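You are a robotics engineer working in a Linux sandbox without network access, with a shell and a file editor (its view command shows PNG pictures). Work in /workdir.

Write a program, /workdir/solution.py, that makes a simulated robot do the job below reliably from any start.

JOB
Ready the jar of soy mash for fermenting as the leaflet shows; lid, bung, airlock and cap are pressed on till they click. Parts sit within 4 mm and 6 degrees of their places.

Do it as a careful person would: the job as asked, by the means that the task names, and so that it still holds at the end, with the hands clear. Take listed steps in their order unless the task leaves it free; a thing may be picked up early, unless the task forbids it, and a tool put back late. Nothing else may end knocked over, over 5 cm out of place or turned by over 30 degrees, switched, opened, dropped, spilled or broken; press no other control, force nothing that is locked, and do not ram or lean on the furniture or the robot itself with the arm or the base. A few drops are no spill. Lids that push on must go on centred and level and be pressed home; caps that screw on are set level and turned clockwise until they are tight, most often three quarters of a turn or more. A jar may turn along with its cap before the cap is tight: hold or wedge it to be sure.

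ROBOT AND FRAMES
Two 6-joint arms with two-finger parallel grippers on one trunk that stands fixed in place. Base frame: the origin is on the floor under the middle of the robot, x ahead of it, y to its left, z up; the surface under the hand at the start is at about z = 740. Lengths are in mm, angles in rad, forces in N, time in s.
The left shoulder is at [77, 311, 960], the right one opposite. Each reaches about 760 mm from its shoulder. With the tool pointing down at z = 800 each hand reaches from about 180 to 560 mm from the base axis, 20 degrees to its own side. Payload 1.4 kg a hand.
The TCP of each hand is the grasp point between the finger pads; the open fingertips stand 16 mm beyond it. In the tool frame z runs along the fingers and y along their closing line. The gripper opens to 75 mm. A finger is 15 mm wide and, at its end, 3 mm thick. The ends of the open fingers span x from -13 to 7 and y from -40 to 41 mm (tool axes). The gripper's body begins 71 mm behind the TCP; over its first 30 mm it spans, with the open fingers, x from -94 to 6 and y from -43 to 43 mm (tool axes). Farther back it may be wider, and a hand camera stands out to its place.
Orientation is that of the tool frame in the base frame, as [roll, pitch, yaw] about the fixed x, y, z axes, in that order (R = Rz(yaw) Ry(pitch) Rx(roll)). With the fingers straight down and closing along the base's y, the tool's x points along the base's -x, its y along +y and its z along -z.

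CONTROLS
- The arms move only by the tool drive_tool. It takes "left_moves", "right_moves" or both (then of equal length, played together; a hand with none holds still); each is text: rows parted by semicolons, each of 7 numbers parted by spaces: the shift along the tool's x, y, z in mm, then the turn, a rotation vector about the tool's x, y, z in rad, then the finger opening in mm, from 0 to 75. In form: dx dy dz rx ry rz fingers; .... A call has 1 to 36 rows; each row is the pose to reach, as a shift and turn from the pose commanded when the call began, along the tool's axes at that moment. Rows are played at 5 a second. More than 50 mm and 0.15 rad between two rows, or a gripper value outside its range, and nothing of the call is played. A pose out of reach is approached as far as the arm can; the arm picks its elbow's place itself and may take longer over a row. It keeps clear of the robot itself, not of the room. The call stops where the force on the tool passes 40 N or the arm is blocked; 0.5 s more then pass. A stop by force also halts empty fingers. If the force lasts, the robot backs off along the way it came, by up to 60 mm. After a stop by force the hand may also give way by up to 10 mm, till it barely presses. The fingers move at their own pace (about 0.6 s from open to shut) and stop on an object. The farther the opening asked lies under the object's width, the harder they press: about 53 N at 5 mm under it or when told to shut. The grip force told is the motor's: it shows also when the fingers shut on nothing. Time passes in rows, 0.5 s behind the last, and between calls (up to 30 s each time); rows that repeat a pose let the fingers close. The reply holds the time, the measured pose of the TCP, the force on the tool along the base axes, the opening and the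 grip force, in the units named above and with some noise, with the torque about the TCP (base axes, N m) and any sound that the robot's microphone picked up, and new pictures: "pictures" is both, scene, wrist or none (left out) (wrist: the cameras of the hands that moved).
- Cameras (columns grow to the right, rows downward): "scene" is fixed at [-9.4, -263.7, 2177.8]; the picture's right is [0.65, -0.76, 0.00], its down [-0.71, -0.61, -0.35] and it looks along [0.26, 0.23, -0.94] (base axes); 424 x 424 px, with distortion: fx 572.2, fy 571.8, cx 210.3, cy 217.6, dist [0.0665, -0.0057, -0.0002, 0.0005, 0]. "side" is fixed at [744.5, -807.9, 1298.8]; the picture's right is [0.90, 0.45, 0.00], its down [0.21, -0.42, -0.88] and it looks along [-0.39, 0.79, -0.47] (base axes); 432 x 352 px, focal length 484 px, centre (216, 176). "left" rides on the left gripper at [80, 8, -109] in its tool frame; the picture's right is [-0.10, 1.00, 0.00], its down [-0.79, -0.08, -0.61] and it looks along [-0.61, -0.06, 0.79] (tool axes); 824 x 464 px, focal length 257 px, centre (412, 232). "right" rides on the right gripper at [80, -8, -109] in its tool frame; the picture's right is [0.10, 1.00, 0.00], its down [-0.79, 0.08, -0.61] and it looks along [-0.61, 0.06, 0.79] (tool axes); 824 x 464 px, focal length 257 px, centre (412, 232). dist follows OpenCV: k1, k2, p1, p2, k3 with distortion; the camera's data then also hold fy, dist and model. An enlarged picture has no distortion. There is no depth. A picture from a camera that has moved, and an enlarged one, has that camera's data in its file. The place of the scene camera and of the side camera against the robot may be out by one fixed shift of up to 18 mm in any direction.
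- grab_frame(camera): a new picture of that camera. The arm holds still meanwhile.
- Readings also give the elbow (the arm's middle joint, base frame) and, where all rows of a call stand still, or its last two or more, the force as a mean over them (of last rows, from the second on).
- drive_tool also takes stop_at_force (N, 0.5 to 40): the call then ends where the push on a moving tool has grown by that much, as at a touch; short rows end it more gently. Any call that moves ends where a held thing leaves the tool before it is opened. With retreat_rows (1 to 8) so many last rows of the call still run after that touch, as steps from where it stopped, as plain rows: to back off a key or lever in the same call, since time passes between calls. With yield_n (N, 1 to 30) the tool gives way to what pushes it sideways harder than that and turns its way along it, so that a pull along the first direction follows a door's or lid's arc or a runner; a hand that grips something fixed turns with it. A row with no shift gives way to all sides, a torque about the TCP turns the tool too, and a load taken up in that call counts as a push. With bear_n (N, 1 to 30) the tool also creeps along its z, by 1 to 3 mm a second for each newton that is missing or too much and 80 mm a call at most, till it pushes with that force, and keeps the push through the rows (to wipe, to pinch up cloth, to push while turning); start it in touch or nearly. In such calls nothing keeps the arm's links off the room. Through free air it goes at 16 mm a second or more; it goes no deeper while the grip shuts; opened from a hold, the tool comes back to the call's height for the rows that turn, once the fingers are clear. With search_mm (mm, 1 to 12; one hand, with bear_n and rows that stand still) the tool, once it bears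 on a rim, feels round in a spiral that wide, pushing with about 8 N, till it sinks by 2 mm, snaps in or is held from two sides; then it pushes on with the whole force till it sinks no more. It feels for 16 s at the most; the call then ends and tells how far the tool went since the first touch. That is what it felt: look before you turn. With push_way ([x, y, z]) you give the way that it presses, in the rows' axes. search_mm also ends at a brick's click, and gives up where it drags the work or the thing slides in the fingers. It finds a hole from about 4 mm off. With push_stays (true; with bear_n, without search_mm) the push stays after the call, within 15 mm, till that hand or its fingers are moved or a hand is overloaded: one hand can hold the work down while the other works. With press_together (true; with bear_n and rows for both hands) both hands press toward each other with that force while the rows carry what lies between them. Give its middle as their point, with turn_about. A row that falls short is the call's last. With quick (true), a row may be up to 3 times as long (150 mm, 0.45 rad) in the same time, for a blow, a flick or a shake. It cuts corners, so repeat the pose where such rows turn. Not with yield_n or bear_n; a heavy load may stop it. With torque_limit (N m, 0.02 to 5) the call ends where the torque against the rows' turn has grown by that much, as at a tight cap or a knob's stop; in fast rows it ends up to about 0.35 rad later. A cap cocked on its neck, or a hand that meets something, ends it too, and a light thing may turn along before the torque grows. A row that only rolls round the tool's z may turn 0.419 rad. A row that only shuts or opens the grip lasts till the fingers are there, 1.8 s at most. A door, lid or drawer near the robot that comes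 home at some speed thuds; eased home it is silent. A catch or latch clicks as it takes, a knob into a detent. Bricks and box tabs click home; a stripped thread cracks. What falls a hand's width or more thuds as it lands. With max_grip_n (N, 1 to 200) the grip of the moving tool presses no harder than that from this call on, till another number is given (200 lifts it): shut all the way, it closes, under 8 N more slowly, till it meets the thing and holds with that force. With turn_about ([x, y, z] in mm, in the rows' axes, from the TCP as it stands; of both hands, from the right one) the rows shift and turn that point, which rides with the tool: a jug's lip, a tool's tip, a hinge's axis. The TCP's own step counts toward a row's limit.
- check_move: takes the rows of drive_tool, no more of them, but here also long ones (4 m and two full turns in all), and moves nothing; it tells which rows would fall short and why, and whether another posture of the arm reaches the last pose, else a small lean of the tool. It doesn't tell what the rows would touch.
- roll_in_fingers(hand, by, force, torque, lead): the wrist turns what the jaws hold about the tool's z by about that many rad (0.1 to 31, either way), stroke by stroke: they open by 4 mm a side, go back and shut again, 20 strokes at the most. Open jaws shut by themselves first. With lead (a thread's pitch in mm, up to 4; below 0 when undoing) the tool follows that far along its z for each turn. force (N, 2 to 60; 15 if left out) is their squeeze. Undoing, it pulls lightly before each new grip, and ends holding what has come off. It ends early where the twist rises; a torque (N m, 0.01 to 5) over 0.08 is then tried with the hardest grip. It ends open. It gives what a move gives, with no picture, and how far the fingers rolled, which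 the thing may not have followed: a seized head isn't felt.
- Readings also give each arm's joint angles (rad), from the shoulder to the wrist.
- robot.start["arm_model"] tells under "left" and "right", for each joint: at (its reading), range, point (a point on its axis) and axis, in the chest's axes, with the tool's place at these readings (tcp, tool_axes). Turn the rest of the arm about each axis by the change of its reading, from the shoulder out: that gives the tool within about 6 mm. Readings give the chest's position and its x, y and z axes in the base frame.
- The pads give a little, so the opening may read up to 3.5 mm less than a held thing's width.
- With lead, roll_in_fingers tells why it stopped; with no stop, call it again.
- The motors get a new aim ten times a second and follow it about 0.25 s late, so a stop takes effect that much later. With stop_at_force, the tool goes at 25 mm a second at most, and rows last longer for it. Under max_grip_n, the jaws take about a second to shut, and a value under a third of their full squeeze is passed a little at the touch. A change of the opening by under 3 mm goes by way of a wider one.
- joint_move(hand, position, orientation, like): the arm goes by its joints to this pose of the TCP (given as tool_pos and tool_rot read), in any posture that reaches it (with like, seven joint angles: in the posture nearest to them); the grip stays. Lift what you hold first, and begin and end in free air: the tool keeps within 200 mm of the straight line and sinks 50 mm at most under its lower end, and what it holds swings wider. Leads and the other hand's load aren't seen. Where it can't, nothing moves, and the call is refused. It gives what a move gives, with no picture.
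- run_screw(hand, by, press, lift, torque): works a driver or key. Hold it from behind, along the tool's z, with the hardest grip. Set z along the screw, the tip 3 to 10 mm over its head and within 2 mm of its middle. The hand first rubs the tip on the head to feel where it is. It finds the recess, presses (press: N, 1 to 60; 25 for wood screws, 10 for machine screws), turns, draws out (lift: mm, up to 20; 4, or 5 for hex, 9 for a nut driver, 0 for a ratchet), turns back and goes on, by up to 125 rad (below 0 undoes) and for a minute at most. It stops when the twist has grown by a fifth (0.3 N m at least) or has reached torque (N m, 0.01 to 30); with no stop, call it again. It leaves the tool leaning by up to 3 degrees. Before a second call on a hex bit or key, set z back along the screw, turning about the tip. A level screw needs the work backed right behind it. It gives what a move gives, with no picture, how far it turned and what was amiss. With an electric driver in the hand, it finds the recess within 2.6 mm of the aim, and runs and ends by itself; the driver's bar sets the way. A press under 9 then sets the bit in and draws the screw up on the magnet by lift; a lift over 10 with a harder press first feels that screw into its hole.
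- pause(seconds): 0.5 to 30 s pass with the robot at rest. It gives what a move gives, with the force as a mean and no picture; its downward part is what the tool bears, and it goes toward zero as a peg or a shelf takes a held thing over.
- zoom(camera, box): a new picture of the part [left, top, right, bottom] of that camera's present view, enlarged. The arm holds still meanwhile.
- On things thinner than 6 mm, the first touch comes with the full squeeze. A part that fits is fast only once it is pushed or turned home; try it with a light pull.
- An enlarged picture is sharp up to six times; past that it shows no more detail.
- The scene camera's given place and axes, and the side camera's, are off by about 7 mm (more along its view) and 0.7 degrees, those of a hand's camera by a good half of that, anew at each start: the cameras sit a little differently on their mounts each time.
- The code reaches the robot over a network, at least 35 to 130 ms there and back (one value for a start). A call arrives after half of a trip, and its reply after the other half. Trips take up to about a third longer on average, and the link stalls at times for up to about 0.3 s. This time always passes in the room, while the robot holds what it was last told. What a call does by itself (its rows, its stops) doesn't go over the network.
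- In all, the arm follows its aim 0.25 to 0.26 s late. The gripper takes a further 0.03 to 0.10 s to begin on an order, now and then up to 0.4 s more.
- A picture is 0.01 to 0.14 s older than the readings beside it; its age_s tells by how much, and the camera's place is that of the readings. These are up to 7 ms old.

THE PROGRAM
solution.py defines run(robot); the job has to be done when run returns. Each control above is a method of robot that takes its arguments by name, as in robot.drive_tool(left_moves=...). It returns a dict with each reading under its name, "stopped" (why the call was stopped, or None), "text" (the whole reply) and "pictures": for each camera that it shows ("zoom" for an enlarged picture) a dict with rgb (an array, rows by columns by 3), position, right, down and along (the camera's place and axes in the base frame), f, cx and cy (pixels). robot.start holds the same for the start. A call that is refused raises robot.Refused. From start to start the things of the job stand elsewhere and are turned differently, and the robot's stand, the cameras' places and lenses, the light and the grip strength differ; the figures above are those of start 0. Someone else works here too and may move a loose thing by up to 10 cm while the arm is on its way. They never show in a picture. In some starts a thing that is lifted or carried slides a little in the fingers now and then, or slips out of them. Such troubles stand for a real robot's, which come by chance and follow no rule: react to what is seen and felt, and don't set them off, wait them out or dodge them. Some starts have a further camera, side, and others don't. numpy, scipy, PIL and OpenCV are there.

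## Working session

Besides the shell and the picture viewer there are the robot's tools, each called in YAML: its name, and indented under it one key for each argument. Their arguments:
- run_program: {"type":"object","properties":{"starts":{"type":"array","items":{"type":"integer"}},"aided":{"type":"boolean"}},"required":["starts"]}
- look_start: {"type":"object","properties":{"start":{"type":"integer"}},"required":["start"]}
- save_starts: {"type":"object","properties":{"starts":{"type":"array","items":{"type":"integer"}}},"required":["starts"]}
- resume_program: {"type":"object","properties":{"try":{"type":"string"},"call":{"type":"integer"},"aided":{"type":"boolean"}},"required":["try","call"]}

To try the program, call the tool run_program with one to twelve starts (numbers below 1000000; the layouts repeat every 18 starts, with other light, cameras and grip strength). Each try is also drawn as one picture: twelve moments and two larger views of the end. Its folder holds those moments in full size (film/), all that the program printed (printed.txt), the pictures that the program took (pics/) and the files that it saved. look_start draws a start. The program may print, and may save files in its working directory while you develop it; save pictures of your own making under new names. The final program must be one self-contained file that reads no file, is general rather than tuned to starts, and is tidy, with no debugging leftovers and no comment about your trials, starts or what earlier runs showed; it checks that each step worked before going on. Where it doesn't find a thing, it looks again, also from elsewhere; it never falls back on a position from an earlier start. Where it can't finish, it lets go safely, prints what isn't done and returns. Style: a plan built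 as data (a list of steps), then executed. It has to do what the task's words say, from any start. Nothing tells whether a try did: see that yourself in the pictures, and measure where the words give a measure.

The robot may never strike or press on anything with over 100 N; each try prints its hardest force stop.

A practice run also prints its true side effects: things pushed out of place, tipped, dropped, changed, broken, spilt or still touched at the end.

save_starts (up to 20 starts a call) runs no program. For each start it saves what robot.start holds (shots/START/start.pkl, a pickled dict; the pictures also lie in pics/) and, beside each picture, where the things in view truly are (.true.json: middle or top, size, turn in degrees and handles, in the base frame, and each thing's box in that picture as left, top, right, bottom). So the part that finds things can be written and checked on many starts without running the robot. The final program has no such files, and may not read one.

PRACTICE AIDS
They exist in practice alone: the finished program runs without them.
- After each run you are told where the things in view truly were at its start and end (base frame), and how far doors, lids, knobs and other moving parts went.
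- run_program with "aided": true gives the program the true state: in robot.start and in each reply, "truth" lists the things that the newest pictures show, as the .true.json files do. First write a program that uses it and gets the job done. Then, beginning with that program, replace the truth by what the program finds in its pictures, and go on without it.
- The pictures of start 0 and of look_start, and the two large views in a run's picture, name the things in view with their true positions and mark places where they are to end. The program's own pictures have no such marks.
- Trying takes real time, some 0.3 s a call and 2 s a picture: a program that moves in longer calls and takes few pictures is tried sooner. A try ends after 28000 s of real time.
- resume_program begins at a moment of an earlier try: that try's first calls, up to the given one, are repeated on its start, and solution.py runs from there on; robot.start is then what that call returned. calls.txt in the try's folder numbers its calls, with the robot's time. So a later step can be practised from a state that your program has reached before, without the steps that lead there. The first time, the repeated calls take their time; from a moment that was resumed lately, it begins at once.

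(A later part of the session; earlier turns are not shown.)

run_program:
  starts: [272,273,274,275,276,277,279,280,281,282,283,284]

```text
start 272: the program ran to its end; ended at 868 s after 484 calls; force stops 0; side effects: none; picture: runs/084_start272/film.png
truly, at the start (base frame, mm): mash jar middle [514.0, 45.0, 800.0], turned -82.0 degrees; pressing plate middle [528.0, 380.0, 773.0], turned -90.0 degrees; stoneware weight middle [423.0, 385.0, 758.0], turned -90.0 degrees; stoneware weight middle [423.0, 295.0, 758.0], turned -90.0 degrees; sealing ring middle [518.0, 215.0, 754.0], turned -90.0 degrees; airlock float middle [583.0, -372.0, 754.0], turned -101.0 degrees; dial thermometer middle [238.0, -96.0, 750.0], turned -108.0 degrees; jar lid middle [529.0, -148.0, 765.0], turned -19.0 degrees; bored bung middle [394.0, -254.0, 761.0], turned 5.0 degrees; airlock middle [574.0, -250.0, 783.0], turned 23.0 degrees; airlock cap middle [329.0, -120.0, 747.0], turned 49.0 degrees; weight board middle [483.0, 290.0, 745.0], turned -90.0 degrees; airlock board middle [483.0, -210.0, 765.0], turned -90.0 degrees
truly, at the end (base frame, mm): mash jar middle [514.0, 45.0, 800.0], turned -82.0 degrees; pressing plate middle [511.0, 62.0, 829.0], turned -126.0 degrees; stoneware weight middle [511.0, 62.0, 835.0], turned -145.0 degrees; stoneware weight middle [511.0, 61.0, 819.0], turned -120.0 degrees; sealing ring middle [512.0, 60.0, 844.0], turned -107.0 degrees; airlock float middle [511.0, 61.0, 916.0], turned -44.0 degrees; dial thermometer middle [523.0, -18.0, 794.0], turned 9.0 degrees; jar lid middle [512.0, 61.0, 865.0], turned -3.0 degrees; bored bung middle [512.0, 61.0, 881.0], turned 34.0 degrees; airlock middle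 [512.0, 61.0, 905.0], turned 58.0 degrees; airlock cap middle [512.0, 61.0, 936.0], turned 53.0 degrees; weight board middle [483.0, 290.0, 745.0], turned -90.0 degrees; airlock board middle [483.0, -210.0, 765.0], turned -90.0 degrees
The jar is ready.

start 273: the program ran to its end; ended at 956 s after 489 calls; force stops 0; side effects: none; picture: runs/084_start273/film.png
truly, at the start (base frame, mm): mash jar middle [554.0, 52.0, 800.0], turned -83.0 degrees; pressing plate middle [676.0, 345.0, 763.0], turned 27.0 degrees; stoneware weight middle [473.0, 385.0, 758.0], turned -90.0 degrees; stoneware weight middle [473.0, 295.0, 758.0], turned -90.0 degrees; sealing ring middle [568.0, 215.0, 754.0], turned -90.0 degrees; airlock float middle [464.0, -41.0, 754.0], turned 8.0 degrees; dial thermometer middle [623.0, -342.0, 766.0], turned 174.0 degrees; jar lid middle [614.0, -125.0, 765.0], turned 91.0 degrees; bored bung middle [460.0, -213.0, 761.0], turned -100.0 degrees; airlock middle [399.0, -134.0, 773.0], turned 116.0 degrees; airlock cap middle [396.0, -312.0, 747.0], turned 179.0 degrees; airlock board middle [533.0, -210.0, 765.0], turned -90.0 degrees; weight board middle [533.0, 290.0, 745.0], turned -90.0 degrees
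truly, at the end (base frame, mm): mash jar middle [554.0, 52.0, 800.0], turned -83.0 degrees; pressing plate middle [551.0, 70.0, 829.0], turned -2.0 degrees; stoneware weight middle [551.0, 70.0, 835.0], turned -132.0 degrees; stoneware weight middle [550.0, 70.0, 819.0], turned -120.0 degrees; sealing ring middle [553.0, 68.0, 844.0], turned -95.0 degrees; airlock float middle [553.0, 68.0, 916.0], turned 25.0 degrees; dial thermometer middle [563.0, -10.0, 794.0], turned 176.0 degrees; jar lid middle [552.0, 68.0, 865.0], turned 112.0 degrees; bored bung middle [552.0, 68.0, 881.0], turned -76.0 degrees; airlock middle [552.0, 68.0, 905.0], turned 135.0 degrees; airlock cap middle [552.0, 68.0, 936.0], turned -146.0 degrees; weight board middle [533.0, 290.0, 745.0], turned -90.0 degrees; airlock board middle [533.0, -210.0, 765.0], turned -90.0 degrees
The jar is ready.

start 274: the program ran to its end; ended at 843 s after 428 calls; force stops 0; side effects: none; picture: runs/084_start274/film.png
truly, at the start (base frame, mm): mash jar middle [552.0, -57.0, 800.0], turned -102.0 degrees; pressing plate middle [609.0, 242.0, 773.0], turned 85.0 degrees; stoneware weight middle [473.0, 285.0, 758.0], turned -90.0 degrees; stoneware weight middle [473.0, 195.0, 758.0], turned -90.0 degrees; sealing ring middle [568.0, 115.0, 754.0], turned -90.0 degrees; airlock float middle [457.0, -195.0, 764.0], turned -6.0 degrees; dial thermometer middle [409.0, -334.0, 756.0], turned 15.0 degrees; jar lid middle [591.0, -233.0, 765.0], turned -129.0 degrees; bored bung middle [368.0, -276.0, 751.0], turned -67.0 degrees; airlock middle [522.0, -415.0, 783.0], turned -136.0 degrees; airlock cap middle [445.0, -362.0, 757.0], turned 121.0 degrees; airlock board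 middle [534.0, -312.0, 765.0], turned -90.0 degrees; weight board middle [533.0, 190.0, 745.0], turned -90.0 degrees
truly, at the end (base frame, mm): mash jar middle [552.0, -58.0, 800.0], turned -102.0 degrees; pressing plate middle [554.0, -41.0, 829.0], turned 50.0 degrees; stoneware weight middle [554.0, -42.0, 835.0], turned -120.0 degrees; stoneware weight middle [554.0, -42.0, 819.0], turned -114.0 degrees; sealing ring middle [555.0, -43.0, 844.0], turned -98.0 degrees; airlock float middle [554.0, -42.0, 916.0], turned 7.0 degrees; dial thermometer middle [538.0, -118.0, 794.0], turned -103.0 degrees; jar lid middle [555.0, -42.0, 865.0], turned -107.0 degrees; bored bung middle [555.0, -42.0, 881.0], turned -39.0 degrees; airlock middle [555.0, -42.0, 905.0], turned -95.0 degrees; airlock cap middle [555.0, -42.0, 936.0], turned 168.0 degrees; airlock board middle [534.0, -312.0, 765.0], turned -90.0 degrees; weight board middle [533.0, 190.0, 745.0], turned -90.0 degrees
The jar is ready.

start 275: the program ran to its end; ended at 1055 s after 535 calls; force stops 0; side effects: none; picture: runs/084_start275/film.png
truly, at the start (base frame, mm): mash jar middle [519.0, -7.0, 800.0], turned 28.0 degrees; pressing plate middle [598.0, 301.0, 770.0], turned -112.0 degrees; stoneware weight middle [423.0, 335.0, 758.0], turned -90.0 degrees; stoneware weight middle [423.0, 245.0, 758.0], turned -90.0 degrees; sealing ring middle [518.0, 165.0, 754.0], turned -90.0 degrees; airlock float middle [477.0, -449.0, 754.0], turned -132.0 degrees; dial thermometer middle [653.0, -374.0, 750.0], turned -21.0 degrees; jar lid middle [507.0, -179.0, 765.0], turned -94.0 degrees; bored bung middle [562.0, -357.0, 751.0], turned -67.0 degrees; airlock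 middle [437.0, -389.0, 783.0], turned 101.0 degrees; airlock cap middle [338.0, -260.0, 747.0], turned 27.0 degrees; weight board middle [483.0, 240.0, 745.0], turned -90.0 degrees; airlock board middle [463.0, -256.0, 765.0], turned -94.0 degrees
truly, at the end (base frame, mm): mash jar middle [518.0, -7.0, 800.0], turned 28.0 degrees; pressing plate middle [505.0, -14.0, 829.0], turned -147.0 degrees; stoneware weight middle [504.0, -15.0, 835.0], turned -126.0 degrees; stoneware weight middle [504.0, -15.0, 819.0], turned -106.0 degrees; sealing ring middle [505.0, -15.0, 844.0], turned -136.0 degrees; airlock float middle [502.0, -15.0, 916.0], turned -80.0 degrees; dial thermometer middle [573.0, 23.0, 794.0], turned 33.0 degrees; jar lid middle [504.0, -15.0, 865.0], turned -76.0 degrees; bored bung middle [504.0, -15.0, 881.0], turned -21.0 degrees; airlock middle [504.0, -15.0, 905.0], turned 139.0 degrees; airlock cap middle [504.0, -15.0, 936.0], turned 55.0 degrees; airlock board middle [463.0, -256.0, 765.0], turned -94.0 degrees; weight board middle [483.0, 240.0, 745.0], turned -90.0 degrees
Setback: the sealing ring is not where it was.
The jar is ready.

start 276: the program ran to its end; ended at 1049 s after 509 calls; force stops 0; side effects: none; picture: runs/084_start276/film.png
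truly, at the start (base frame, mm): mash jar middle [515.0, -14.0, 800.0], turned -69.0 degrees; pressing plate middle [595.0, 288.0, 771.0], turned -5.0 degrees; stoneware weight middle [423.0, 335.0, 758.0], turned -90.0 degrees; stoneware weight middle [423.0, 245.0, 758.0], turned -90.0 degrees; sealing ring middle [518.0, 165.0, 754.0], turned -90.0 degrees; airlock float middle [329.0, -188.0, 754.0], turned -127.0 degrees; dial thermometer middle [578.0, -482.0, 756.0], turned 106.0 degrees; jar lid middle [555.0, -194.0, 765.0], turned 171.0 degrees; bored bung middle [366.0, -306.0, 754.0], turned 93.0 degrees; airlock middle [451.0, -297.0, 783.0], turned 133.0 degrees; airlock cap middle [404.0, -405.0, 754.0], turned -108.0 degrees; weight board middle [483.0, 240.0, 745.0], turned -90.0 degrees
truly, at the end (base frame, mm): mash jar middle [515.0, -14.0, 800.0], turned -69.0 degrees; pressing plate middle [509.0, 3.0, 829.0], turned -52.0 degrees; stoneware weight middle [509.0, 2.0, 819.0], turned -126.0 degrees; stoneware weight middle [509.0, 4.0, 835.0], turned -118.0 degrees; sealing ring middle [509.0, 1.0, 844.0], turned -107.0 degrees; airlock float middle [510.0, 2.0, 916.0], turned -135.0 degrees; dial thermometer middle [538.0, -73.0, 794.0], turned -176.0 degrees; jar lid middle [509.0, 2.0, 865.0], turned -161.0 degrees; bored bung middle [509.0, 2.0, 881.0], turned -124.0 degrees; airlock middle [509.0, 2.0, 905.0], turned 167.0 degrees; airlock cap middle [509.0, 2.0, 936.0], turned 23.0 degrees; weight board middle [483.0, 240.0, 745.0], turned -90.0 degrees; airlock board middle [483.0, -260.0, 765.0], turned -90.0 degrees
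Setback: the pressing plate is not where it was.
The jar is ready.

start 277: the program ran to its end; ended at 890 s after 462 calls; force stops 0; side effects: none; picture: runs/084_start277/film.png
truly, at the start (base frame, mm): mash jar middle [525.0, 32.0, 800.0], turned 81.0 degrees; pressing plate middle [676.0, 381.0, 763.0], turned -17.0 degrees; stoneware weight middle [473.0, 385.0, 758.0], turned -90.0 degrees; stoneware weight middle [473.0, 295.0, 758.0], turned -90.0 degrees; sealing ring middle [568.0, 215.0, 754.0], turned -90.0 degrees; airlock float middle [614.0, -342.0, 764.0], turned -92.0 degrees; dial thermometer middle [495.0, -336.0, 766.0], turned -104.0 degrees; jar lid middle [669.0, -248.0, 761.0], turned 8.0 degrees; bored bung middle [548.0, -145.0, 761.0], turned -98.0 degrees; airlock middle [409.0, -283.0, 773.0], turned -94.0 degrees; airlock cap middle [471.0, -159.0, 757.0], turned -14.0 degrees; weight board middle [533.0, 290.0, 745.0], turned -90.0 degrees; airlock board middle [533.0, -210.0, 765.0], turned -90.0 degrees
truly, at the end (base frame, mm): mash jar middle [525.0, 32.0, 800.0], turned 81.0 degrees; pressing plate middle [522.0, 16.0, 829.0], turned -59.0 degrees; stoneware weight middle [522.0, 16.0, 819.0], turned -141.0 degrees; stoneware weight middle [522.0, 16.0, 835.0], turned -123.0 degrees; sealing ring middle [522.0, 16.0, 844.0], turned -108.0 degrees; airlock float middle [522.0, 16.0, 916.0], turned -29.0 degrees; dial thermometer middle [535.0, 94.0, 794.0], turned 87.0 degrees; jar lid middle [522.0, 16.0, 865.0], turned 34.0 degrees; bored bung middle [522.0, 16.0, 881.0], turned -73.0 degrees; airlock middle [522.0, 16.0, 905.0], turned -57.0 degrees; airlock cap middle [523.0, 16.0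, 936.0], turned 5.0 degrees; weight board middle [533.0, 290.0, 745.0], turned -90.0 degrees; airlock board middle [533.0, -210.0, 765.0], turned -90.0 degrees
The jar is ready.

start 279: the program ran to its end; ended at 911 s after 511 calls; force stops 0; side effects: none; picture: runs/084_start279/film.png
truly, at the start (base frame, mm): mash jar middle [560.0, 33.0, 800.0], turned -99.0 degrees; pressing plate middle [609.0, 441.0, 769.0], turned 25.0 degrees; stoneware weight middle [465.0, 364.0, 758.0], turned -89.0 degrees; stoneware weight middle [467.0, 274.0, 758.0], turned -89.0 degrees; sealing ring middle [564.0, 196.0, 754.0], turned -89.0 degrees; airlock float middle [660.0, -331.0, 754.0], turned -11.0 degrees; dial thermometer middle [347.0, -229.0, 750.0], turned 54.0 degrees; jar lid middle [572.0, -156.0, 765.0], turned 81.0 degrees; bored bung middle [488.0, -250.0, 761.0], turned 140.0 degrees; airlock middle [373.0, -117.0, 773.0], turned -27.0 degrees; airlock cap middle [490.0, -330.0, 757.0], turned 129.0 degrees; weight board middle [527.0, 271.0, 745.0], turned -89.0 degrees; airlock board middle [533.0, -210.0, 765.0], turned -90.0 degrees
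truly, at the end (base frame, mm): mash jar middle [560.0, 33.0, 800.0], turned -99.0 degrees; pressing plate middle [562.0, 51.0, 829.0], turned -25.0 degrees; stoneware weight middle [562.0, 51.0, 819.0], turned -125.0 degrees; stoneware weight middle [563.0, 51.0, 835.0], turned -103.0 degrees; sealing ring middle [562.0, 49.0, 844.0], turned -106.0 degrees; airlock float middle [562.0, 50.0, 916.0], turned 4.0 degrees; dial thermometer middle [550.0, -29.0, 794.0], turned 142.0 degrees; jar lid middle [563.0, 50.0, 865.0], turned 107.0 degrees; bored bung middle [563.0, 50.0, 881.0], turned 172.0 degrees; airlock middle [563.0, 50.0, 905.0], turned -20.0 degrees; airlock cap middle [563.0, 50.0, 936.0], turned 174.0 degrees; weight board middle [527.0, 271.0, 745.0], turned -89.0 degrees; airlock board middle [533.0, -210.0, 765.0], turned -90.0 degrees
The jar is ready.

start 280: the program ran to its end; ended at 1228 s after 711 calls; force stops 0; side effects: none; picture: runs/084_start280/film.png
truly, at the start (base frame, mm): mash jar middle [519.0, 40.0, 800.0], turned 64.0 degrees; pressing plate middle [611.0, 422.0, 769.0], turned 101.0 degrees; stoneware weight middle [423.0, 385.0, 758.0], turned -90.0 degrees; stoneware weight middle [423.0, 295.0, 758.0], turned -90.0 degrees; sealing ring middle [518.0, 215.0, 754.0], turned -90.0 degrees; airlock float middle [397.0, -361.0, 754.0], turned 150.0 degrees; dial thermometer middle [231.0, -136.0, 774.0], turned -81.0 degrees; jar lid middle [503.0, -126.0, 765.0], turned -87.0 degrees; bored bung middle [383.0, -116.0, 761.0], turned -173.0 degrees; airlock middle [461.0, -325.0, 783.0], turned -82.0 degrees; airlock cap middle [372.0, -287.0, 755.0], turned -20.0 degrees; airlock board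 middle [469.0, -207.0, 765.0], turned -87.0 degrees; weight board middle [483.0, 290.0, 745.0], turned -90.0 degrees
truly, at the end (base frame, mm): mash jar middle [519.0, 37.0, 800.0], turned 63.0 degrees; pressing plate middle [512.0, 23.0, 829.0], turned 57.0 degrees; stoneware weight middle [512.0, 22.0, 835.0], turned -137.0 degrees; stoneware weight middle [512.0, 23.0, 819.0], turned -132.0 degrees; sealing ring middle [512.0, 21.0, 844.0], turned -117.0 degrees; airlock float middle [512.0, 23.0, 916.0], turned -178.0 degrees; dial thermometer middle [547.0, 93.0, 794.0], turned -46.0 degrees; jar lid middle [512.0, 23.0, 865.0], turned -78.0 degrees; bored bung middle [512.0, 23.0, 881.0], turned -165.0 degrees; airlock middle [512.0, 23.0, 905.0], turned -3.0 degrees; airlock cap middle [512.0, 23.0, 936.0], turned 82.0 degrees; weight board middle [483.0, 290.0, 745.0], turned -90.0 degrees; airlock board middle [470.0, -209.0, 765.0], turned -87.0 degrees
Setback: the fingers missed the airlock.
The jar is ready.

start 281: the program ran to its end; ended at 964 s after 515 calls; force stops 0; side effects: none; picture: runs/084_start281/film.png
truly, at the start (base frame, mm): mash jar middle [566.0, 31.0, 800.0], turned -93.0 degrees; pressing plate middle [637.0, 407.0, 771.0], turned -81.0 degrees; stoneware weight middle [466.0, 377.0, 758.0], turned -90.0 degrees; stoneware weight middle [466.0, 287.0, 758.0], turned -90.0 degrees; sealing ring middle [562.0, 208.0, 754.0], turned -90.0 degrees; airlock float middle [378.0, -216.0, 754.0], turned 81.0 degrees; dial thermometer middle [412.0, -359.0, 750.0], turned -171.0 degrees; jar lid middle [482.0, -212.0, 765.0], turned -163.0 degrees; bored bung middle [380.0, -171.0, 751.0], turned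 -175.0 degrees; airlock middle [596.0, -341.0, 783.0], turned -43.0 degrees; airlock cap middle [659.0, -255.0, 747.0], turned -9.0 degrees; weight board middle [526.0, 283.0, 745.0], turned -90.0 degrees
truly, at the end (base frame, mm): mash jar middle [566.0, 31.0, 800.0], turned -93.0 degrees; pressing plate middle [566.0, 47.0, 829.0], turned -114.0 degrees; stoneware weight middle [567.0, 48.0, 835.0], turned -129.0 degrees; stoneware weight middle [566.0, 47.0, 819.0], turned -108.0 degrees; sealing ring middle [568.0, 47.0, 844.0], turned -94.0 degrees; airlock float middle [567.0, 47.0, 916.0], turned 126.0 degrees; dial thermometer middle [563.0, -31.0, 794.0], turned -62.0 degrees; jar lid middle [568.0, 47.0, 865.0], turned -158.0 degrees; bored bung middle [568.0, 47.0, 881.0], turned -137.0 degrees; airlock middle [568.0, 47.0, 905.0], turned 2.0 degrees; airlock cap middle [568.0, 47.0, 936.0], turned -21.0 degrees; weight board middle [526.0, 283.0, 745.0], turned -90.0 degrees; airlock board middle [513.0, -209.0, 765.0], turned -90.0 degrees
Setback: the lid is not where it was.
The jar is ready.

start 282: the program ran to its end; ended at 835 s after 425 calls; force stops 0; side effects: none; picture: runs/084_start282/film.png
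truly, at the start (base frame, mm): mash jar middle [500.0, 7.0, 800.0], turned -96.0 degrees; pressing plate middle [628.0, 291.0, 763.0], turned 48.0 degrees; stoneware weight middle [423.0, 335.0, 758.0], turned -90.0 degrees; stoneware weight middle [423.0, 245.0, 758.0], turned -90.0 degrees; sealing ring middle [518.0, 165.0, 754.0], turned -90.0 degrees; airlock float middle [363.0, -390.0, 754.0], turned 2.0 degrees; dial thermometer middle [296.0, -154.0, 750.0], turned 150.0 degrees; jar lid middle [646.0, -367.0, 760.0], turned 102.0 degrees; bored bung middle [443.0, -441.0, 751.0], turned -165.0 degrees; airlock middle [594.0, -262.0, 783.0], turned -87.0 degrees; airlock cap middle [388.0, -252.0, 752.0], turned 27.0 degrees; airlock board middle [504.0, -253.0, 765.0], turned -86.0 degrees; weight board middle [483.0, 240.0, 745.0], turned -90.0 degrees
truly, at the end (base frame, mm): mash jar middle [500.0, 7.0, 800.0], turned -96.0 degrees; pressing plate middle [502.0, 24.0, 829.0], turned 10.0 degrees; stoneware weight middle [501.0, 24.0, 819.0], turned -127.0 degrees; stoneware weight middle [502.0, 24.0, 835.0], turned -116.0 degrees; sealing ring middle [503.0, 23.0, 844.0], turned -98.0 degrees; airlock float middle [502.0, 24.0, 916.0], turned 49.0 degrees; dial thermometer middle [494.0, -55.0, 794.0], turned 88.0 degrees; jar lid middle [502.0, 24.0, 865.0], turned 148.0 degrees; bored bung middle [502.0, 24.0, 881.0], turned -109.0 degrees; airlock middle [502.0, 24.0, 905.0], turned -52.0 degrees; airlock cap middle [502.0, 24.0, 936.0], turned 52.0 degrees; weight board middle [483.0, 240.0, 745.0], turned -90.0 degrees; airlock board middle [504.0, -253.0, 765.0], turned -86.0 degrees
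The jar is ready.

start 283: the program ran to its end; ended at 877 s after 432 calls; force stops 0; side effects: none; picture: runs/084_start283/film.png
truly, at the start (base frame, mm): mash jar middle [542.0, 51.0, 800.0], turned -96.0 degrees; pressing plate middle [664.0, 376.0, 769.0], turned 113.0 degrees; stoneware weight middle [473.0, 385.0, 758.0], turned -90.0 degrees; stoneware weight middle [473.0, 295.0, 758.0], turned -90.0 degrees; sealing ring middle [568.0, 215.0, 754.0], turned -90.0 degrees; airlock float middle [497.0, -293.0, 764.0], turned -107.0 degrees; dial thermometer middle [457.0, -289.0, 784.0], turned 135.0 degrees; jar lid middle [553.0, -110.0, 765.0], turned -158.0 degrees; bored bung middle [566.0, -369.0, 751.0], turned -92.0 degrees; airlock middle [610.0, -318.0, 773.0], turned 112.0 degrees; airlock cap middle [435.0, -131.0, 757.0], turned -173.0 degrees; weight board middle [533.0, 290.0, 745.0], turned -90.0 degrees; airlock board middle [501.0, -202.0, 765.0], turned -92.0 degrees
truly, at the end (base frame, mm): mash jar middle [542.0, 51.0, 800.0], turned -96.0 degrees; pressing plate middle [543.0, 68.0, 829.0], turned 86.0 degrees; stoneware weight middle [544.0, 68.0, 835.0], turned -123.0 degrees; stoneware weight middle [544.0, 68.0, 819.0], turned -119.0 degrees; sealing ring middle [544.0, 67.0, 844.0], turned -105.0 degrees; airlock float middle [546.0, 69.0, 916.0], turned -68.0 degrees; dial thermometer middle [536.0, -11.0, 794.0], turned -67.0 degrees; jar lid middle [544.0, 68.0, 865.0], turned -144.0 degrees; bored bung middle [544.0, 68.0, 881.0], turned -94.0 degrees; airlock middle [544.0, 68.0, 905.0], turned 129.0 degrees; airlock cap middle [544.0, 68.0, 936.0], turned -164.0 degrees; weight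 board middle [533.0, 290.0, 745.0], turned -90.0 degrees; airlock board middle [501.0, -202.0, 765.0], turned -92.0 degrees
The jar is ready.

start 284: the program ran to its end; ended at 954 s after 487 calls; force stops 0; side effects: none; picture: runs/084_start284/film.png
truly, at the start (base frame, mm): mash jar middle [537.0, 52.0, 800.0], turned -83.0 degrees; pressing plate middle [654.0, 424.0, 770.0], turned -171.0 degrees; stoneware weight middle [473.0, 385.0, 758.0], turned -90.0 degrees; stoneware weight middle [473.0, 295.0, 758.0], turned -90.0 degrees; sealing ring middle [568.0, 215.0, 754.0], turned -90.0 degrees; airlock float middle [486.0, -388.0, 754.0], turned 24.0 degrees; dial thermometer middle [396.0, -134.0, 774.0], turned -125.0 degrees; jar lid middle [566.0, -111.0, 765.0], turned 167.0 degrees; bored bung middle [411.0, -292.0, 751.0], turned 143.0 degrees; airlock middle [368.0, -140.0, 773.0], turned 177.0 degrees; airlock cap middle [436.0, -354.0, 753.0], turned 14.0 degrees; airlock board middle [533.0, -210.0, 765.0], turned -90.0 degrees; weight board middle [533.0, 290.0, 745.0], turned -90.0 degrees
truly, at the end (base frame, mm): mash jar middle [537.0, 52.0, 800.0], turned -83.0 degrees; pressing plate middle [536.0, 69.0, 829.0], turned 151.0 degrees; stoneware weight middle [535.0, 69.0, 819.0], turned -129.0 degrees; stoneware weight middle [535.0, 68.0, 835.0], turned -114.0 degrees; sealing ring middle [535.0, 69.0, 844.0], turned -118.0 degrees; airlock float middle [534.0, 68.0, 916.0], turned 69.0 degrees; dial thermometer middle [545.0, -10.0, 794.0], turned -148.0 degrees; jar lid middle [535.0, 69.0, 865.0], turned 172.0 degrees; bored bung middle [535.0, 69.0, 881.0], turned 178.0 degrees; airlock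 middle [535.0, 69.0, 905.0], turned -175.0 degrees; airlock cap middle [536.0, 69.0, 936.0], turned 146.0 degrees; weight board middle [533.0, 290.0, 745.0], turned -90.0 degrees; airlock board middle [533.0, -210.0, 765.0], turned -90.0 degrees
The jar is ready.
```

View /workdir/runs/084_start280/film.png

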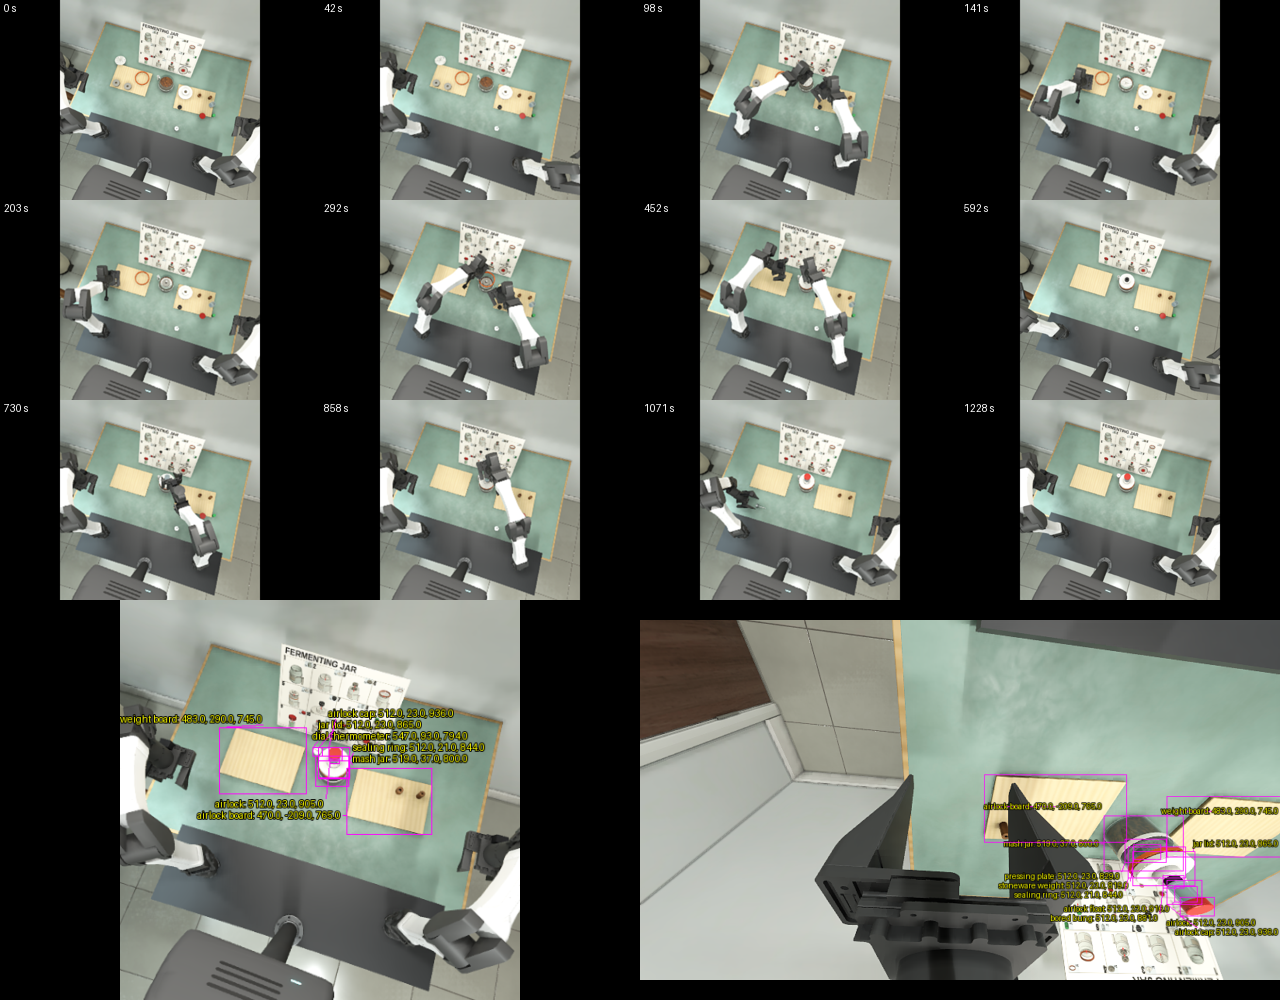

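```bash
cd /workdir; ls runs/084_start280; ls runs/084_start280/pics | grep -v json | tr '\n' ' ' | cut -c1-2500; grep -v "drive_tool$\|zoom$" runs/084_start280/calls.txt | head -20; grep -n zoom runs/084_start280/calls.txt | awk '{printf "%d:%s/%d ",NR,$1,$2}' | sed -E 's/:[0-9]+:/:/g' | cut -c1-2500
```

```text
calls.txt
film
film.png
pics
printed.txt
solution.py
000_left.png 000_right.png 000_scene.png 000_side.png 009_scene.png 010_zoom.png 011_zoom.png 012_zoom.png 013_zoom.png 014_zoom.png 015_zoom.png 016_zoom.png 017_zoom.png 018_zoom.png 019_zoom.png 020_zoom.png 021_zoom.png 022_zoom.png 023_zoom.png 024_zoom.png 027_zoom.png 028_zoom.png 031_zoom.png 032_zoom.png 034_zoom.png 035_zoom.png 040_zoom.png 041_zoom.png 044_zoom.png 045_zoom.png 047_zoom.png 048_zoom.png 053_zoom.png 065_zoom.png 066_zoom.png 074_zoom.png 075_zoom.png 080_zoom.png 081_zoom.png 086_zoom.png 087_zoom.png 097_zoom.png 098_zoom.png 099_zoom.png 100_zoom.png 104_zoom.png 117_zoom.png 118_zoom.png 124_zoom.png 125_zoom.png 127_zoom.png 128_zoom.png 139_zoom.png 140_zoom.png 145_zoom.png 157_zoom.png 158_zoom.png 163_zoom.png 164_zoom.png 167_zoom.png 168_zoom.png 179_zoom.png 180_zoom.png 184_zoom.png 194_zoom.png 195_zoom.png 201_zoom.png 202_zoom.png 208_zoom.png 209_zoom.png 215_zoom.png 216_zoom.png 220_zoom.png 231_zoom.png 232_zoom.png 240_zoom.png 241_zoom.png 245_zoom.png 246_zoom.png 253_zoom.png 254_zoom.png 260_zoom.png 261_zoom.png 268_zoom.png 269_zoom.png 276_zoom.png 277_zoom.png 289_zoom.png 298_zoom.png 299_zoom.png 311_zoom.png 312_zoom.png 326_zoom.png 327_zoom.png 340_zoom.png 341_zoom.png 346_zoom.png 347_zoom.png 352_zoom.png 353_zoom.png 360_zoom.png 361_zoom.png 373_zoom.png 399_scene.png 400_zoom.png 401_zoom.png 402_zoom.png 403_zoom.png 404_zoom.png 405_zoom.png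 406_zoom.png 407_zoom.png 408_zoom.png 409_zoom.png 410_zoom.png 411_zoom.png 412_zoom.png 413_zoom.png 414_zoom.png 417_zoom.png 427_zoom.png 428_zoom.png 443_zoom.png 444_zoom.png 458_zoom.png 459_zoom.png 463_zoom.png 464_zoom.png 471_zoom.png 472_zoom.png 480_zoom.png 481_zoom.png 483_zoom.png 496_zoom.png 508_zoom.png 509_zoom.png 513_zoom.png 514_zoom.png 526_zoom.png 527_zoom.png 540_zoom.png 541_zoom.png 551_zoom.png 552_zoom.png 565_zoom.png 566_zoom.png 572_zoom.png 573_zoom.png 578_zoom.png 579_zoom.png 584_zoom.png 587_zoom.png 598_zoom.png 599_zoom.png 610_zoom.png 611_zoom.png 624_zoom.png 625_zoom.png 628_zoom.png 629_zoom.png 635_zoom.png 636_zoom.png 638_zoom.png 651_zoom.png 666_zoom.png 669_zoom.png 671_zoom.png 680_zoom.png 681_zoom.png 685_zoom.png 686_zoom.png 692_zoom.png 693_zoom.png 708_zoom.png 709_zoom.png 715_zoom.png 716_zoom.png 722_zoom.png 723_zoom.png 729_zoom.png 730_zoom.png 737_zoom.png 738_zoom.png 746_zoom.png 747_zoom.png 754_zoom.png 755_zoom.png 758_zoom.png 759_zoom.png 765_zoom.png 766_zoom.png 
1 0.8 s joint_move
3 3.6 s joint_move
7 12.5 s grab_frame
355 591.8 s grab_frame
1:8/12 2:9/12 3:10/12 4:11/12 5:12/12 6:13/13 7:14/13 8:15/13 9:16/13 10:17/13 11:18/13 12:19/13 13:20/13 14:21/13 15:22/13 16:24/27 17:25/27 18:27/32 19:28/33 20:30/37 21:31/37 22:34/48 23:35/48 24:37/53 25:38/53 26:40/57 27:41/57 28:44/69 29:53/93 30:54/94 31:61/102 32:62/102 33:66/106 34:67/107 35:71/111 36:72/111 37:80/124 38:81/125 39:82/125 40:83/126 41:86/139 42:96/166 43:97/167 44:102/172 45:103/173 46:105/174 47:106/175 48:115/187 49:116/187 50:120/203 51:130/229 52:131/230 53:136/235 54:137/236 55:140/239 56:141/239 57:151/252 58:152/253 59:155/266 60:164/290 61:165/291 62:170/297 63:171/298 64:177/305 65:178/306 66:183/313 67:184/314 68:187/325 69:197/348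 70:198/350 71:206/360 72:207/361 73:210/364 74:211/364 75:218/373 76:219/373 77:225/380 78:226/380 79:232/387 80:233/388 81:240/398 82:241/399 83:251/428 84:259/452 85:260/453 86:272/467 87:273/468 88:286/483 89:287/483 90:300/498 91:301/499 92:305/503 93:306/503 94:311/509 95:312/509 96:319/519 97:320/519 98:331/551 99:356/591 100:357/591 101:358/592 102:359/592 103:360/592 104:361/592 105:362/592 106:363/592 107:364/592 108:365/592 109:366/592 110:367/592 111:368/592 112:369/592 113:370/593 114:373/611 115:382/635 116:383/636 117:398/654 118:399/654 119:412/669 120:413/670 121:417/674 122:418/674 123:425/682 124:426/683 125:433/694 126:434/694 127:436/703 128:448/740 129:459/769 130:460/771 131:464/776 132:465/776 133:477/790 134:478/791 135:491/806 136:492/807 137:501/818 138:502/819 139:515/834 140:516/835 141:522/842 142:523/842 143:528/850 144:529/850 145:533/869 146:536/883 147:546/912 148:547/913 149:558/926 150:559/927 151:572/942 152:573/943 153:576/946 154:577/947 155:582/954 156:583/955 157:585/963 158:597/1023 159:612/1064 160:614/1070 161:616/1076 162:625/1106 163:626/1107 164:630/1112 165:631/1113 166:637/1120 167:638/1121 168:652/1138 169:653/1139 170:659/1146 171:660/1147 172:666/1154 173:667/1155 174:673/1165 175:674/1166 176:681/1175 177:682/1176 178:690/1186 179:691/1187 180:697/1194 181:698/1195 182:701/1198 183:702/1199 184:708/1211 185:709/1212 
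```

```bash
cd /workdir && python3 -c "
import cv2,numpy as np
I=[cv2.resize(cv2.imread('runs/084_start280/pics/%03d_zoom.png'%i)[::-1,::-1],(618,348)) for i in (373,417,737,766)]
cv2.imwrite('/tmp/a.png',np.vstack([np.hstack(I[:2]),np.hstack(I[2:])]))"; sed -n 329,355p runs/084_start280/calls.txt | tr '\n' ';'
```

```text
329 548.8 s drive_tool;330 551.0 s drive_tool;331 551.0 s zoom;332 554.3 s drive_tool;333 556.5 s drive_tool;334 557.7 s drive_tool;335 558.8 s drive_tool;336 560.0 s drive_tool;337 561.2 s drive_tool;338 562.4 s drive_tool;339 563.5 s drive_tool;340 564.7 s drive_tool;341 565.9 s drive_tool;342 567.1 s drive_tool;343 568.3 s drive_tool;344 569.5 s drive_tool;345 570.6 s drive_tool;346 571.6 s drive_tool;347 573.0 s drive_tool;348 574.0 s drive_tool;349 576.0 s drive_tool;350 577.0 s drive_tool;351 578.4 s drive_tool;352 584.5 s drive_tool;353 588.1 s drive_tool;354 591.7 s drive_tool;355 591.8 s grab_frame;
```

View /tmp/a.png

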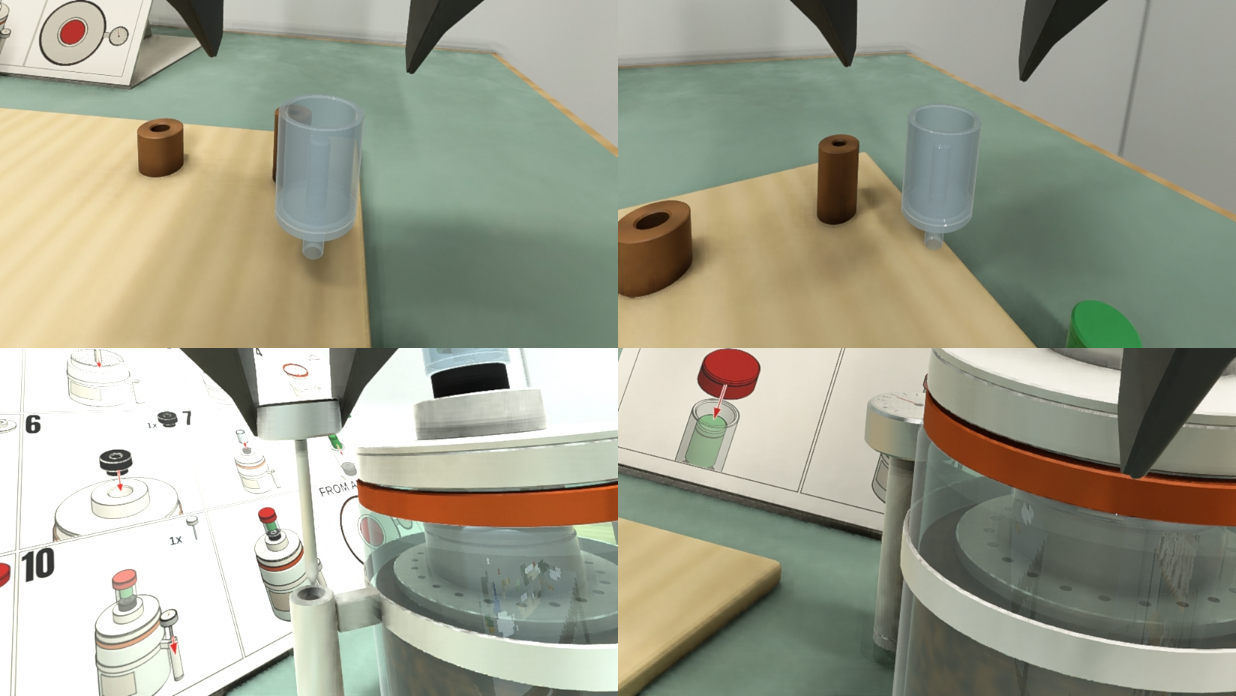

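```bash
cd /workdir && cat lv.py; cat runs/084_start280/pics/373_zoom.json | tr -d ' \n' | cut -c1-600; echo; sed -n '/^def fit_edges/,/^def find_resting/p' src/20_vision.py; grep -n "def floor" -A26 src/40_survey.py
```

```text
from ld import *
ALL={t.name:t for t in [JAR,SLEEVE,LOW_POST,HIGH_POST,PLATE,*WEIGHTS,RING,LID,BUNG,AIRLOCK,FLOAT,CAP,THERMOMETER]}
def lview(run,i):
    L=pickle.load(open('runs/%s/L%03d.pkl'%(run,i),'rb'));p=L[0]
    v=View.__new__(View);v.rgb=cv2.imdecode(p['pic']['rgb'],1);v.size=np.array(v.rgb.shape[1::-1]);v.focal=p['pic']['f'];v.centre=p['pic']['c'];v.pose=p['pose'];v.screens=[]
    return v,{e['name']:e for e in L[1:]}
def screens(e):
    return [(b if isinstance(b,Fingers) else {'PALM':PALM,'GLASS':GLASS,'CAM':CAMERA_HOUSING}.get(b) or ALL[b].shape,p) for b,p in e['screens']]
{"position":[328.3,-334.0,878.6],"right":[-0.1337,0.9904,-0.0351],"down":[0.2244,0.0648,0.9723],"along":[0.9653,0.1221,-0.2309],"f":516.3,"cx":402.0,"cy":431.9,"age_s":0.02}

def fit_edges(view, shape, start, depth, tilt):
    """Refines a body's pose until its edges lie on those of the picture; it starts right to about a depth and a tilt."""
    pose, grain = start, view.grain(start.at(shape.middle))
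    prior = np.diag(np.repeat([20.0, tilt], 3) ** -2)
    prior[:3, :3] += np.outer(*[unit(start.at(shape.middle) - view.pose.position) / depth] * 2)
    widest = np.clip(0.05 * shape.size / grain + 1 / grain, 4, 20)
    for reach in (*np.geomspace(widest, 2.5, 5), 2.5):
        points, pixels, normals, weights = view.edges(shape, pose, 3)
        if weights.sum() < 8:
            return NO_MATCH
        offsets, clarity = view.nearest_edges(pixels, normals, reach)
        middle = pose.at(shape.middle)
        slant = (normals * (pixels - view.centre)).sum(1) / view.focal
        gradient = (np.c_[normals, -slant] * (view.focal / view.project(points)[1])[:, None]) @ view.pose.rotation.T
        jacobian = np.c_[gradient, np.cross(points - middle, gradient)]
        pull, step = np.r_[start.at(shape.middle) - middle, swing(pose.axis, start.axis)], np.zeros(6)
        for scale in np.array([2, 1.4, 1, 1]) * reach / 3:
            trust = weights * clarity / (1 + ((offsets - jacobian @ step) / scale) ** 2) ** 2
            trust *= min(1, 15 / max(trust.sum(), 1e-6)) / (reach / 6) ** 2
            normal = jacobian.T @ (jacobian * trust[:, None])
            step = np.linalg.solve(normal + prior, jacobian.T @ (trust * offsets) + prior @ pull)
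        axis = turn(step[3:]) @ pose.axis
        pose = Pose.along(middle + step[:3] - shape.middle * axis, axis)
    agree = (abs(offsets - jacobian @ step) < 1.1) * np.minimum(clarity / 0.15, 1)
    quality = weights @ agree / (weights.sum() + 3)
    mistaken_edges = np.repeat([0.1, 0.5 * DEGREE], 3) + np.repeat([8, 6 * DEGREE], 3) * max(0.68 - quality, 0)
    mistaken_size = np.r_[middle - view.pose.position, 0, 0, 0] * (0.008 + (0.4 * grain + 0.05) / shape.radius)
    covariance = (np.linalg.inv(normal + np.diag(np.repeat([50.0, 1.0], 3) ** -2))
                  + np.diag(mistaken_edges ** 2) + np.outer(mistaken_size, mistaken_size))
    if shape.clear:  # its inner edges can be taken for its outer ones
        nod = 4 * DEGREE * unit(np.cross(axis, middle - view.pose.position))
        covariance += block_diag(np.outer(axis, axis), np.outer(nod, nod))
    to_foot = np.block([[np.eye(3), skew(shape.middle * axis)], [np.zeros((3, 3)), np.eye(3)]])
    return Match(pose, to_foot @ covariance @ to_foot.T, quality)


def slide_outlines(view, shape, poses, radius, likeness=None):
    """Slides each pose's outline over the picture, up to a radius; gives (score, pose) for its best place.

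    A likeness map, if given, tells for each pixel how well its colour suits the body.
    """
    middle = poses[0].at(shape.middle)
    grain = view.grain(middle)
    shrink = min(1.0, 45 * grain / max(shape.size, 22))
    room = int(radius / grain * shrink) + 1
    half = int(2.2 * shape.size / grain * shrink) + room + 2
    corner = view.project(middle)[0] * shrink - half
    smooth = cv2.GaussianBlur(view.rgb, (0, 0), 0.45 / shrink) if shrink < 0.8 else view.rgb

    def cut(picture):
        return cv2.warpAffine(picture, np.c_[np.eye(2) * shrink, -corner], (2 * half + 1,) * 2, borderMode=cv2.BORDER_REPLICATE)

    def windows(pixels):
        cells = np.clip(np.round(pixels * shrink - corner).astype(int) - room, 0, 2 * (half - room))
        return [np.s_[y:y + 2 * room + 1, x:x + 2 * room + 1] for x, y in cells]

    patch = cv2.GaussianBlur(cut(smooth).astype(np.float32), (0, 0), 0.9)
    suits = None if likeness is None else cut(likeness)
    dx, dy = cv2.Sobel(patch, -1, 1, 0) / 8, cv2.Sobel(patch, -1, 0, 1) / 8
    xx, yy, xy = (dx * dx).sum(2), (dy * dy).sum(2), (dx * dy).sum(2)
    cosines, sines = (cv2.GaussianBlur(part / (xx + yy + 4 ** 2), (0, 0), 0.8) for part in (xx - yy, 2 * xy))
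    results = []
    for pose in poses:
        _, pixels, normals, weights = view.edges(shape, pose, 2.5 / shrink)
        score = np.zeros((2 * room + 1,) * 2, np.float32)
        for window, (nx, ny), weight in zip(windows(pixels), normals.tolist(), weights.tolist()):
            score += weight * (nx * nx - ny * ny) * cosines[window] + weight * 2 * nx * ny * sines[window]
        if suits is not None:
            score *= np.mean([suits[window] for window in windows(view.project(pose.outward(shape.filling))[0])], 0)
        pixel, depth = view.project(pose.at(shape.middle))
        _, best, _, cell = cv2.minMaxLoc(score)
        place = view.pose.position + view.ray(pixel + (np.array(cell) - room) / shrink) * depth
        results.append((best / (weights.sum() + 8), pose.moved(place - pose.at(shape.middle))))
    return results


def most_promising(results, count):
    """The poses with the highest scores, leaving out those that are much like a better one."""
    poses = []
    for _, pose in sorted(results, key=lambda result: -result[0]):
        if len(poses) < count and all(length(misfit(pose, better) * np.repeat([1, 25], 3)) > 3 for better in poses):
            poses.append(pose)
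    return poses


def turned(shape, pose, axis):
    """A body's pose, turned about its middle to another axis."""
    return Pose.along(pose.at(shape.middle) - shape.middle * axis, axis)


def resting(shape, place, axis, floor):
    """The pose of a body with its bulk over a place and its lowest point at a height."""
    pose = Pose.along(place - shape.bulk * axis, axis)
    return pose.moved(UP * (floor - shape.lowest(pose)[2]))


def set_down(view, shape, pose, floor):
    """A body's pose, slid along the line of sight until it rests on a floor."""
    middle = pose.at(shape.middle)
    place = view.at_height(view.project(middle)[0], floor + middle[2] - shape.lowest(pose)[2])
    return pose.moved(place - middle)


def tilted_axes(tilts, count):
    """Directions all round at some tilts, given in degrees; so many if they are level, else as far apart."""
    return [heading(side) * np.sin(tilt) + UP * np.cos(tilt)
            for tilt in np.multiply(tilts, DEGREE) for side in all_round(max(round(count * np.sin(tilt)), 1))]


def find_shape(view, shape, guess, radius, depth, tilt):
    """The matches for a body within a radius of a guess whose depth and tilt have these standard deviations."""
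    outward = guess.at(shape.middle) - view.pose.position
    depths = int(min(2.5 * depth / length(outward), 0.16) / 0.04)
    leans = [0, 8, 16, 24][:1 + int(tilt / (3.5 * DEGREE))]
    poses = [turned(shape, guess, guess.rotation @ axis) for axis in tilted_axes(leans, 43)]
    poses = [pose.moved(outward * 0.04 * k) for pose in poses for k in sorted(range(-depths, depths + 1), key=abs)]
    starts = [pose for pose in most_promising(slide_outlines(view, shape, poses, radius), 3)
              if length(misfit(guess, pose) * np.repeat([1, shape.size], 3)) > 0.8]
    return [fit_edges(view, shape, pose, max(depth, 2), max(tilt, 0.5 * DEGREE)) for pose in [guess] + starts]


def find_resting(view, shape, place, tilts, floor):
152:    def floor(self, view, shape, pose):
153-        """The height of the ground under a body that a view shows at a pose, and whether that ground is level."""
154-        place = set_down(view, shape, pose, TABLE + 5).at(shape.middle)
155-        aside = min([board.distance(frame.inward(place) * [1, 1, 0]) for board, frame in self.boards()], default=0)
156-        return BOARD_TOP if aside < 0 else TABLE, aside <= -10 or aside > shape.radius + 8
157-
158-    def landmark(self, view, shape, pose, lean):
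159-        """A landmark for a body that a view shows at a pose, right to about a lean, set down on what lies under it."""
160-        floor, level = self.floor(view, shape, pose)
161-        if level and abs(pose.axis[2]) > np.cos(lean):
162-            return Landmark(set_down(view, shape, turned(shape, pose, UP * np.sign(pose.axis[2])), floor), 20, 0.5, 0.005)
163-        return Landmark(set_down(view, shape, pose, floor), 20, 4, 0.25)
164-
165-    def likely_places(self, shape, likeness, count):
166-        """The pixels around which most of a colour lies, in a patch of a body's size with bare ground about it."""
167-        def blur(picture, reach):
168-            return cv2.GaussianBlur(cv2.resize(picture, None, fx=0.25, fy=0.25, interpolation=cv2.INTER_AREA),
169-                                    (0, 0), reach / self.grain / 4)
170-
171-        score = blur(likeness, 0.75 * shape.radius) * blur(self.ground, 1.5 * shape.size) ** 2
172-        return [4 * peak[::-1] + 1.5 for peak in highest_peaks(score, 7, count) if score[tuple(peak)] > 0.002]
173-
174-    def mean_at(self, picture, pixels):
175-        columns, rows = np.clip(np.round(pixels), 0, self.view.size - 1).astype(int).T
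176-        return picture[rows, columns].mean()
177-
178-    def best_match(self, shape, likeness, ranked, lean, doubted=(), apart=True):
```

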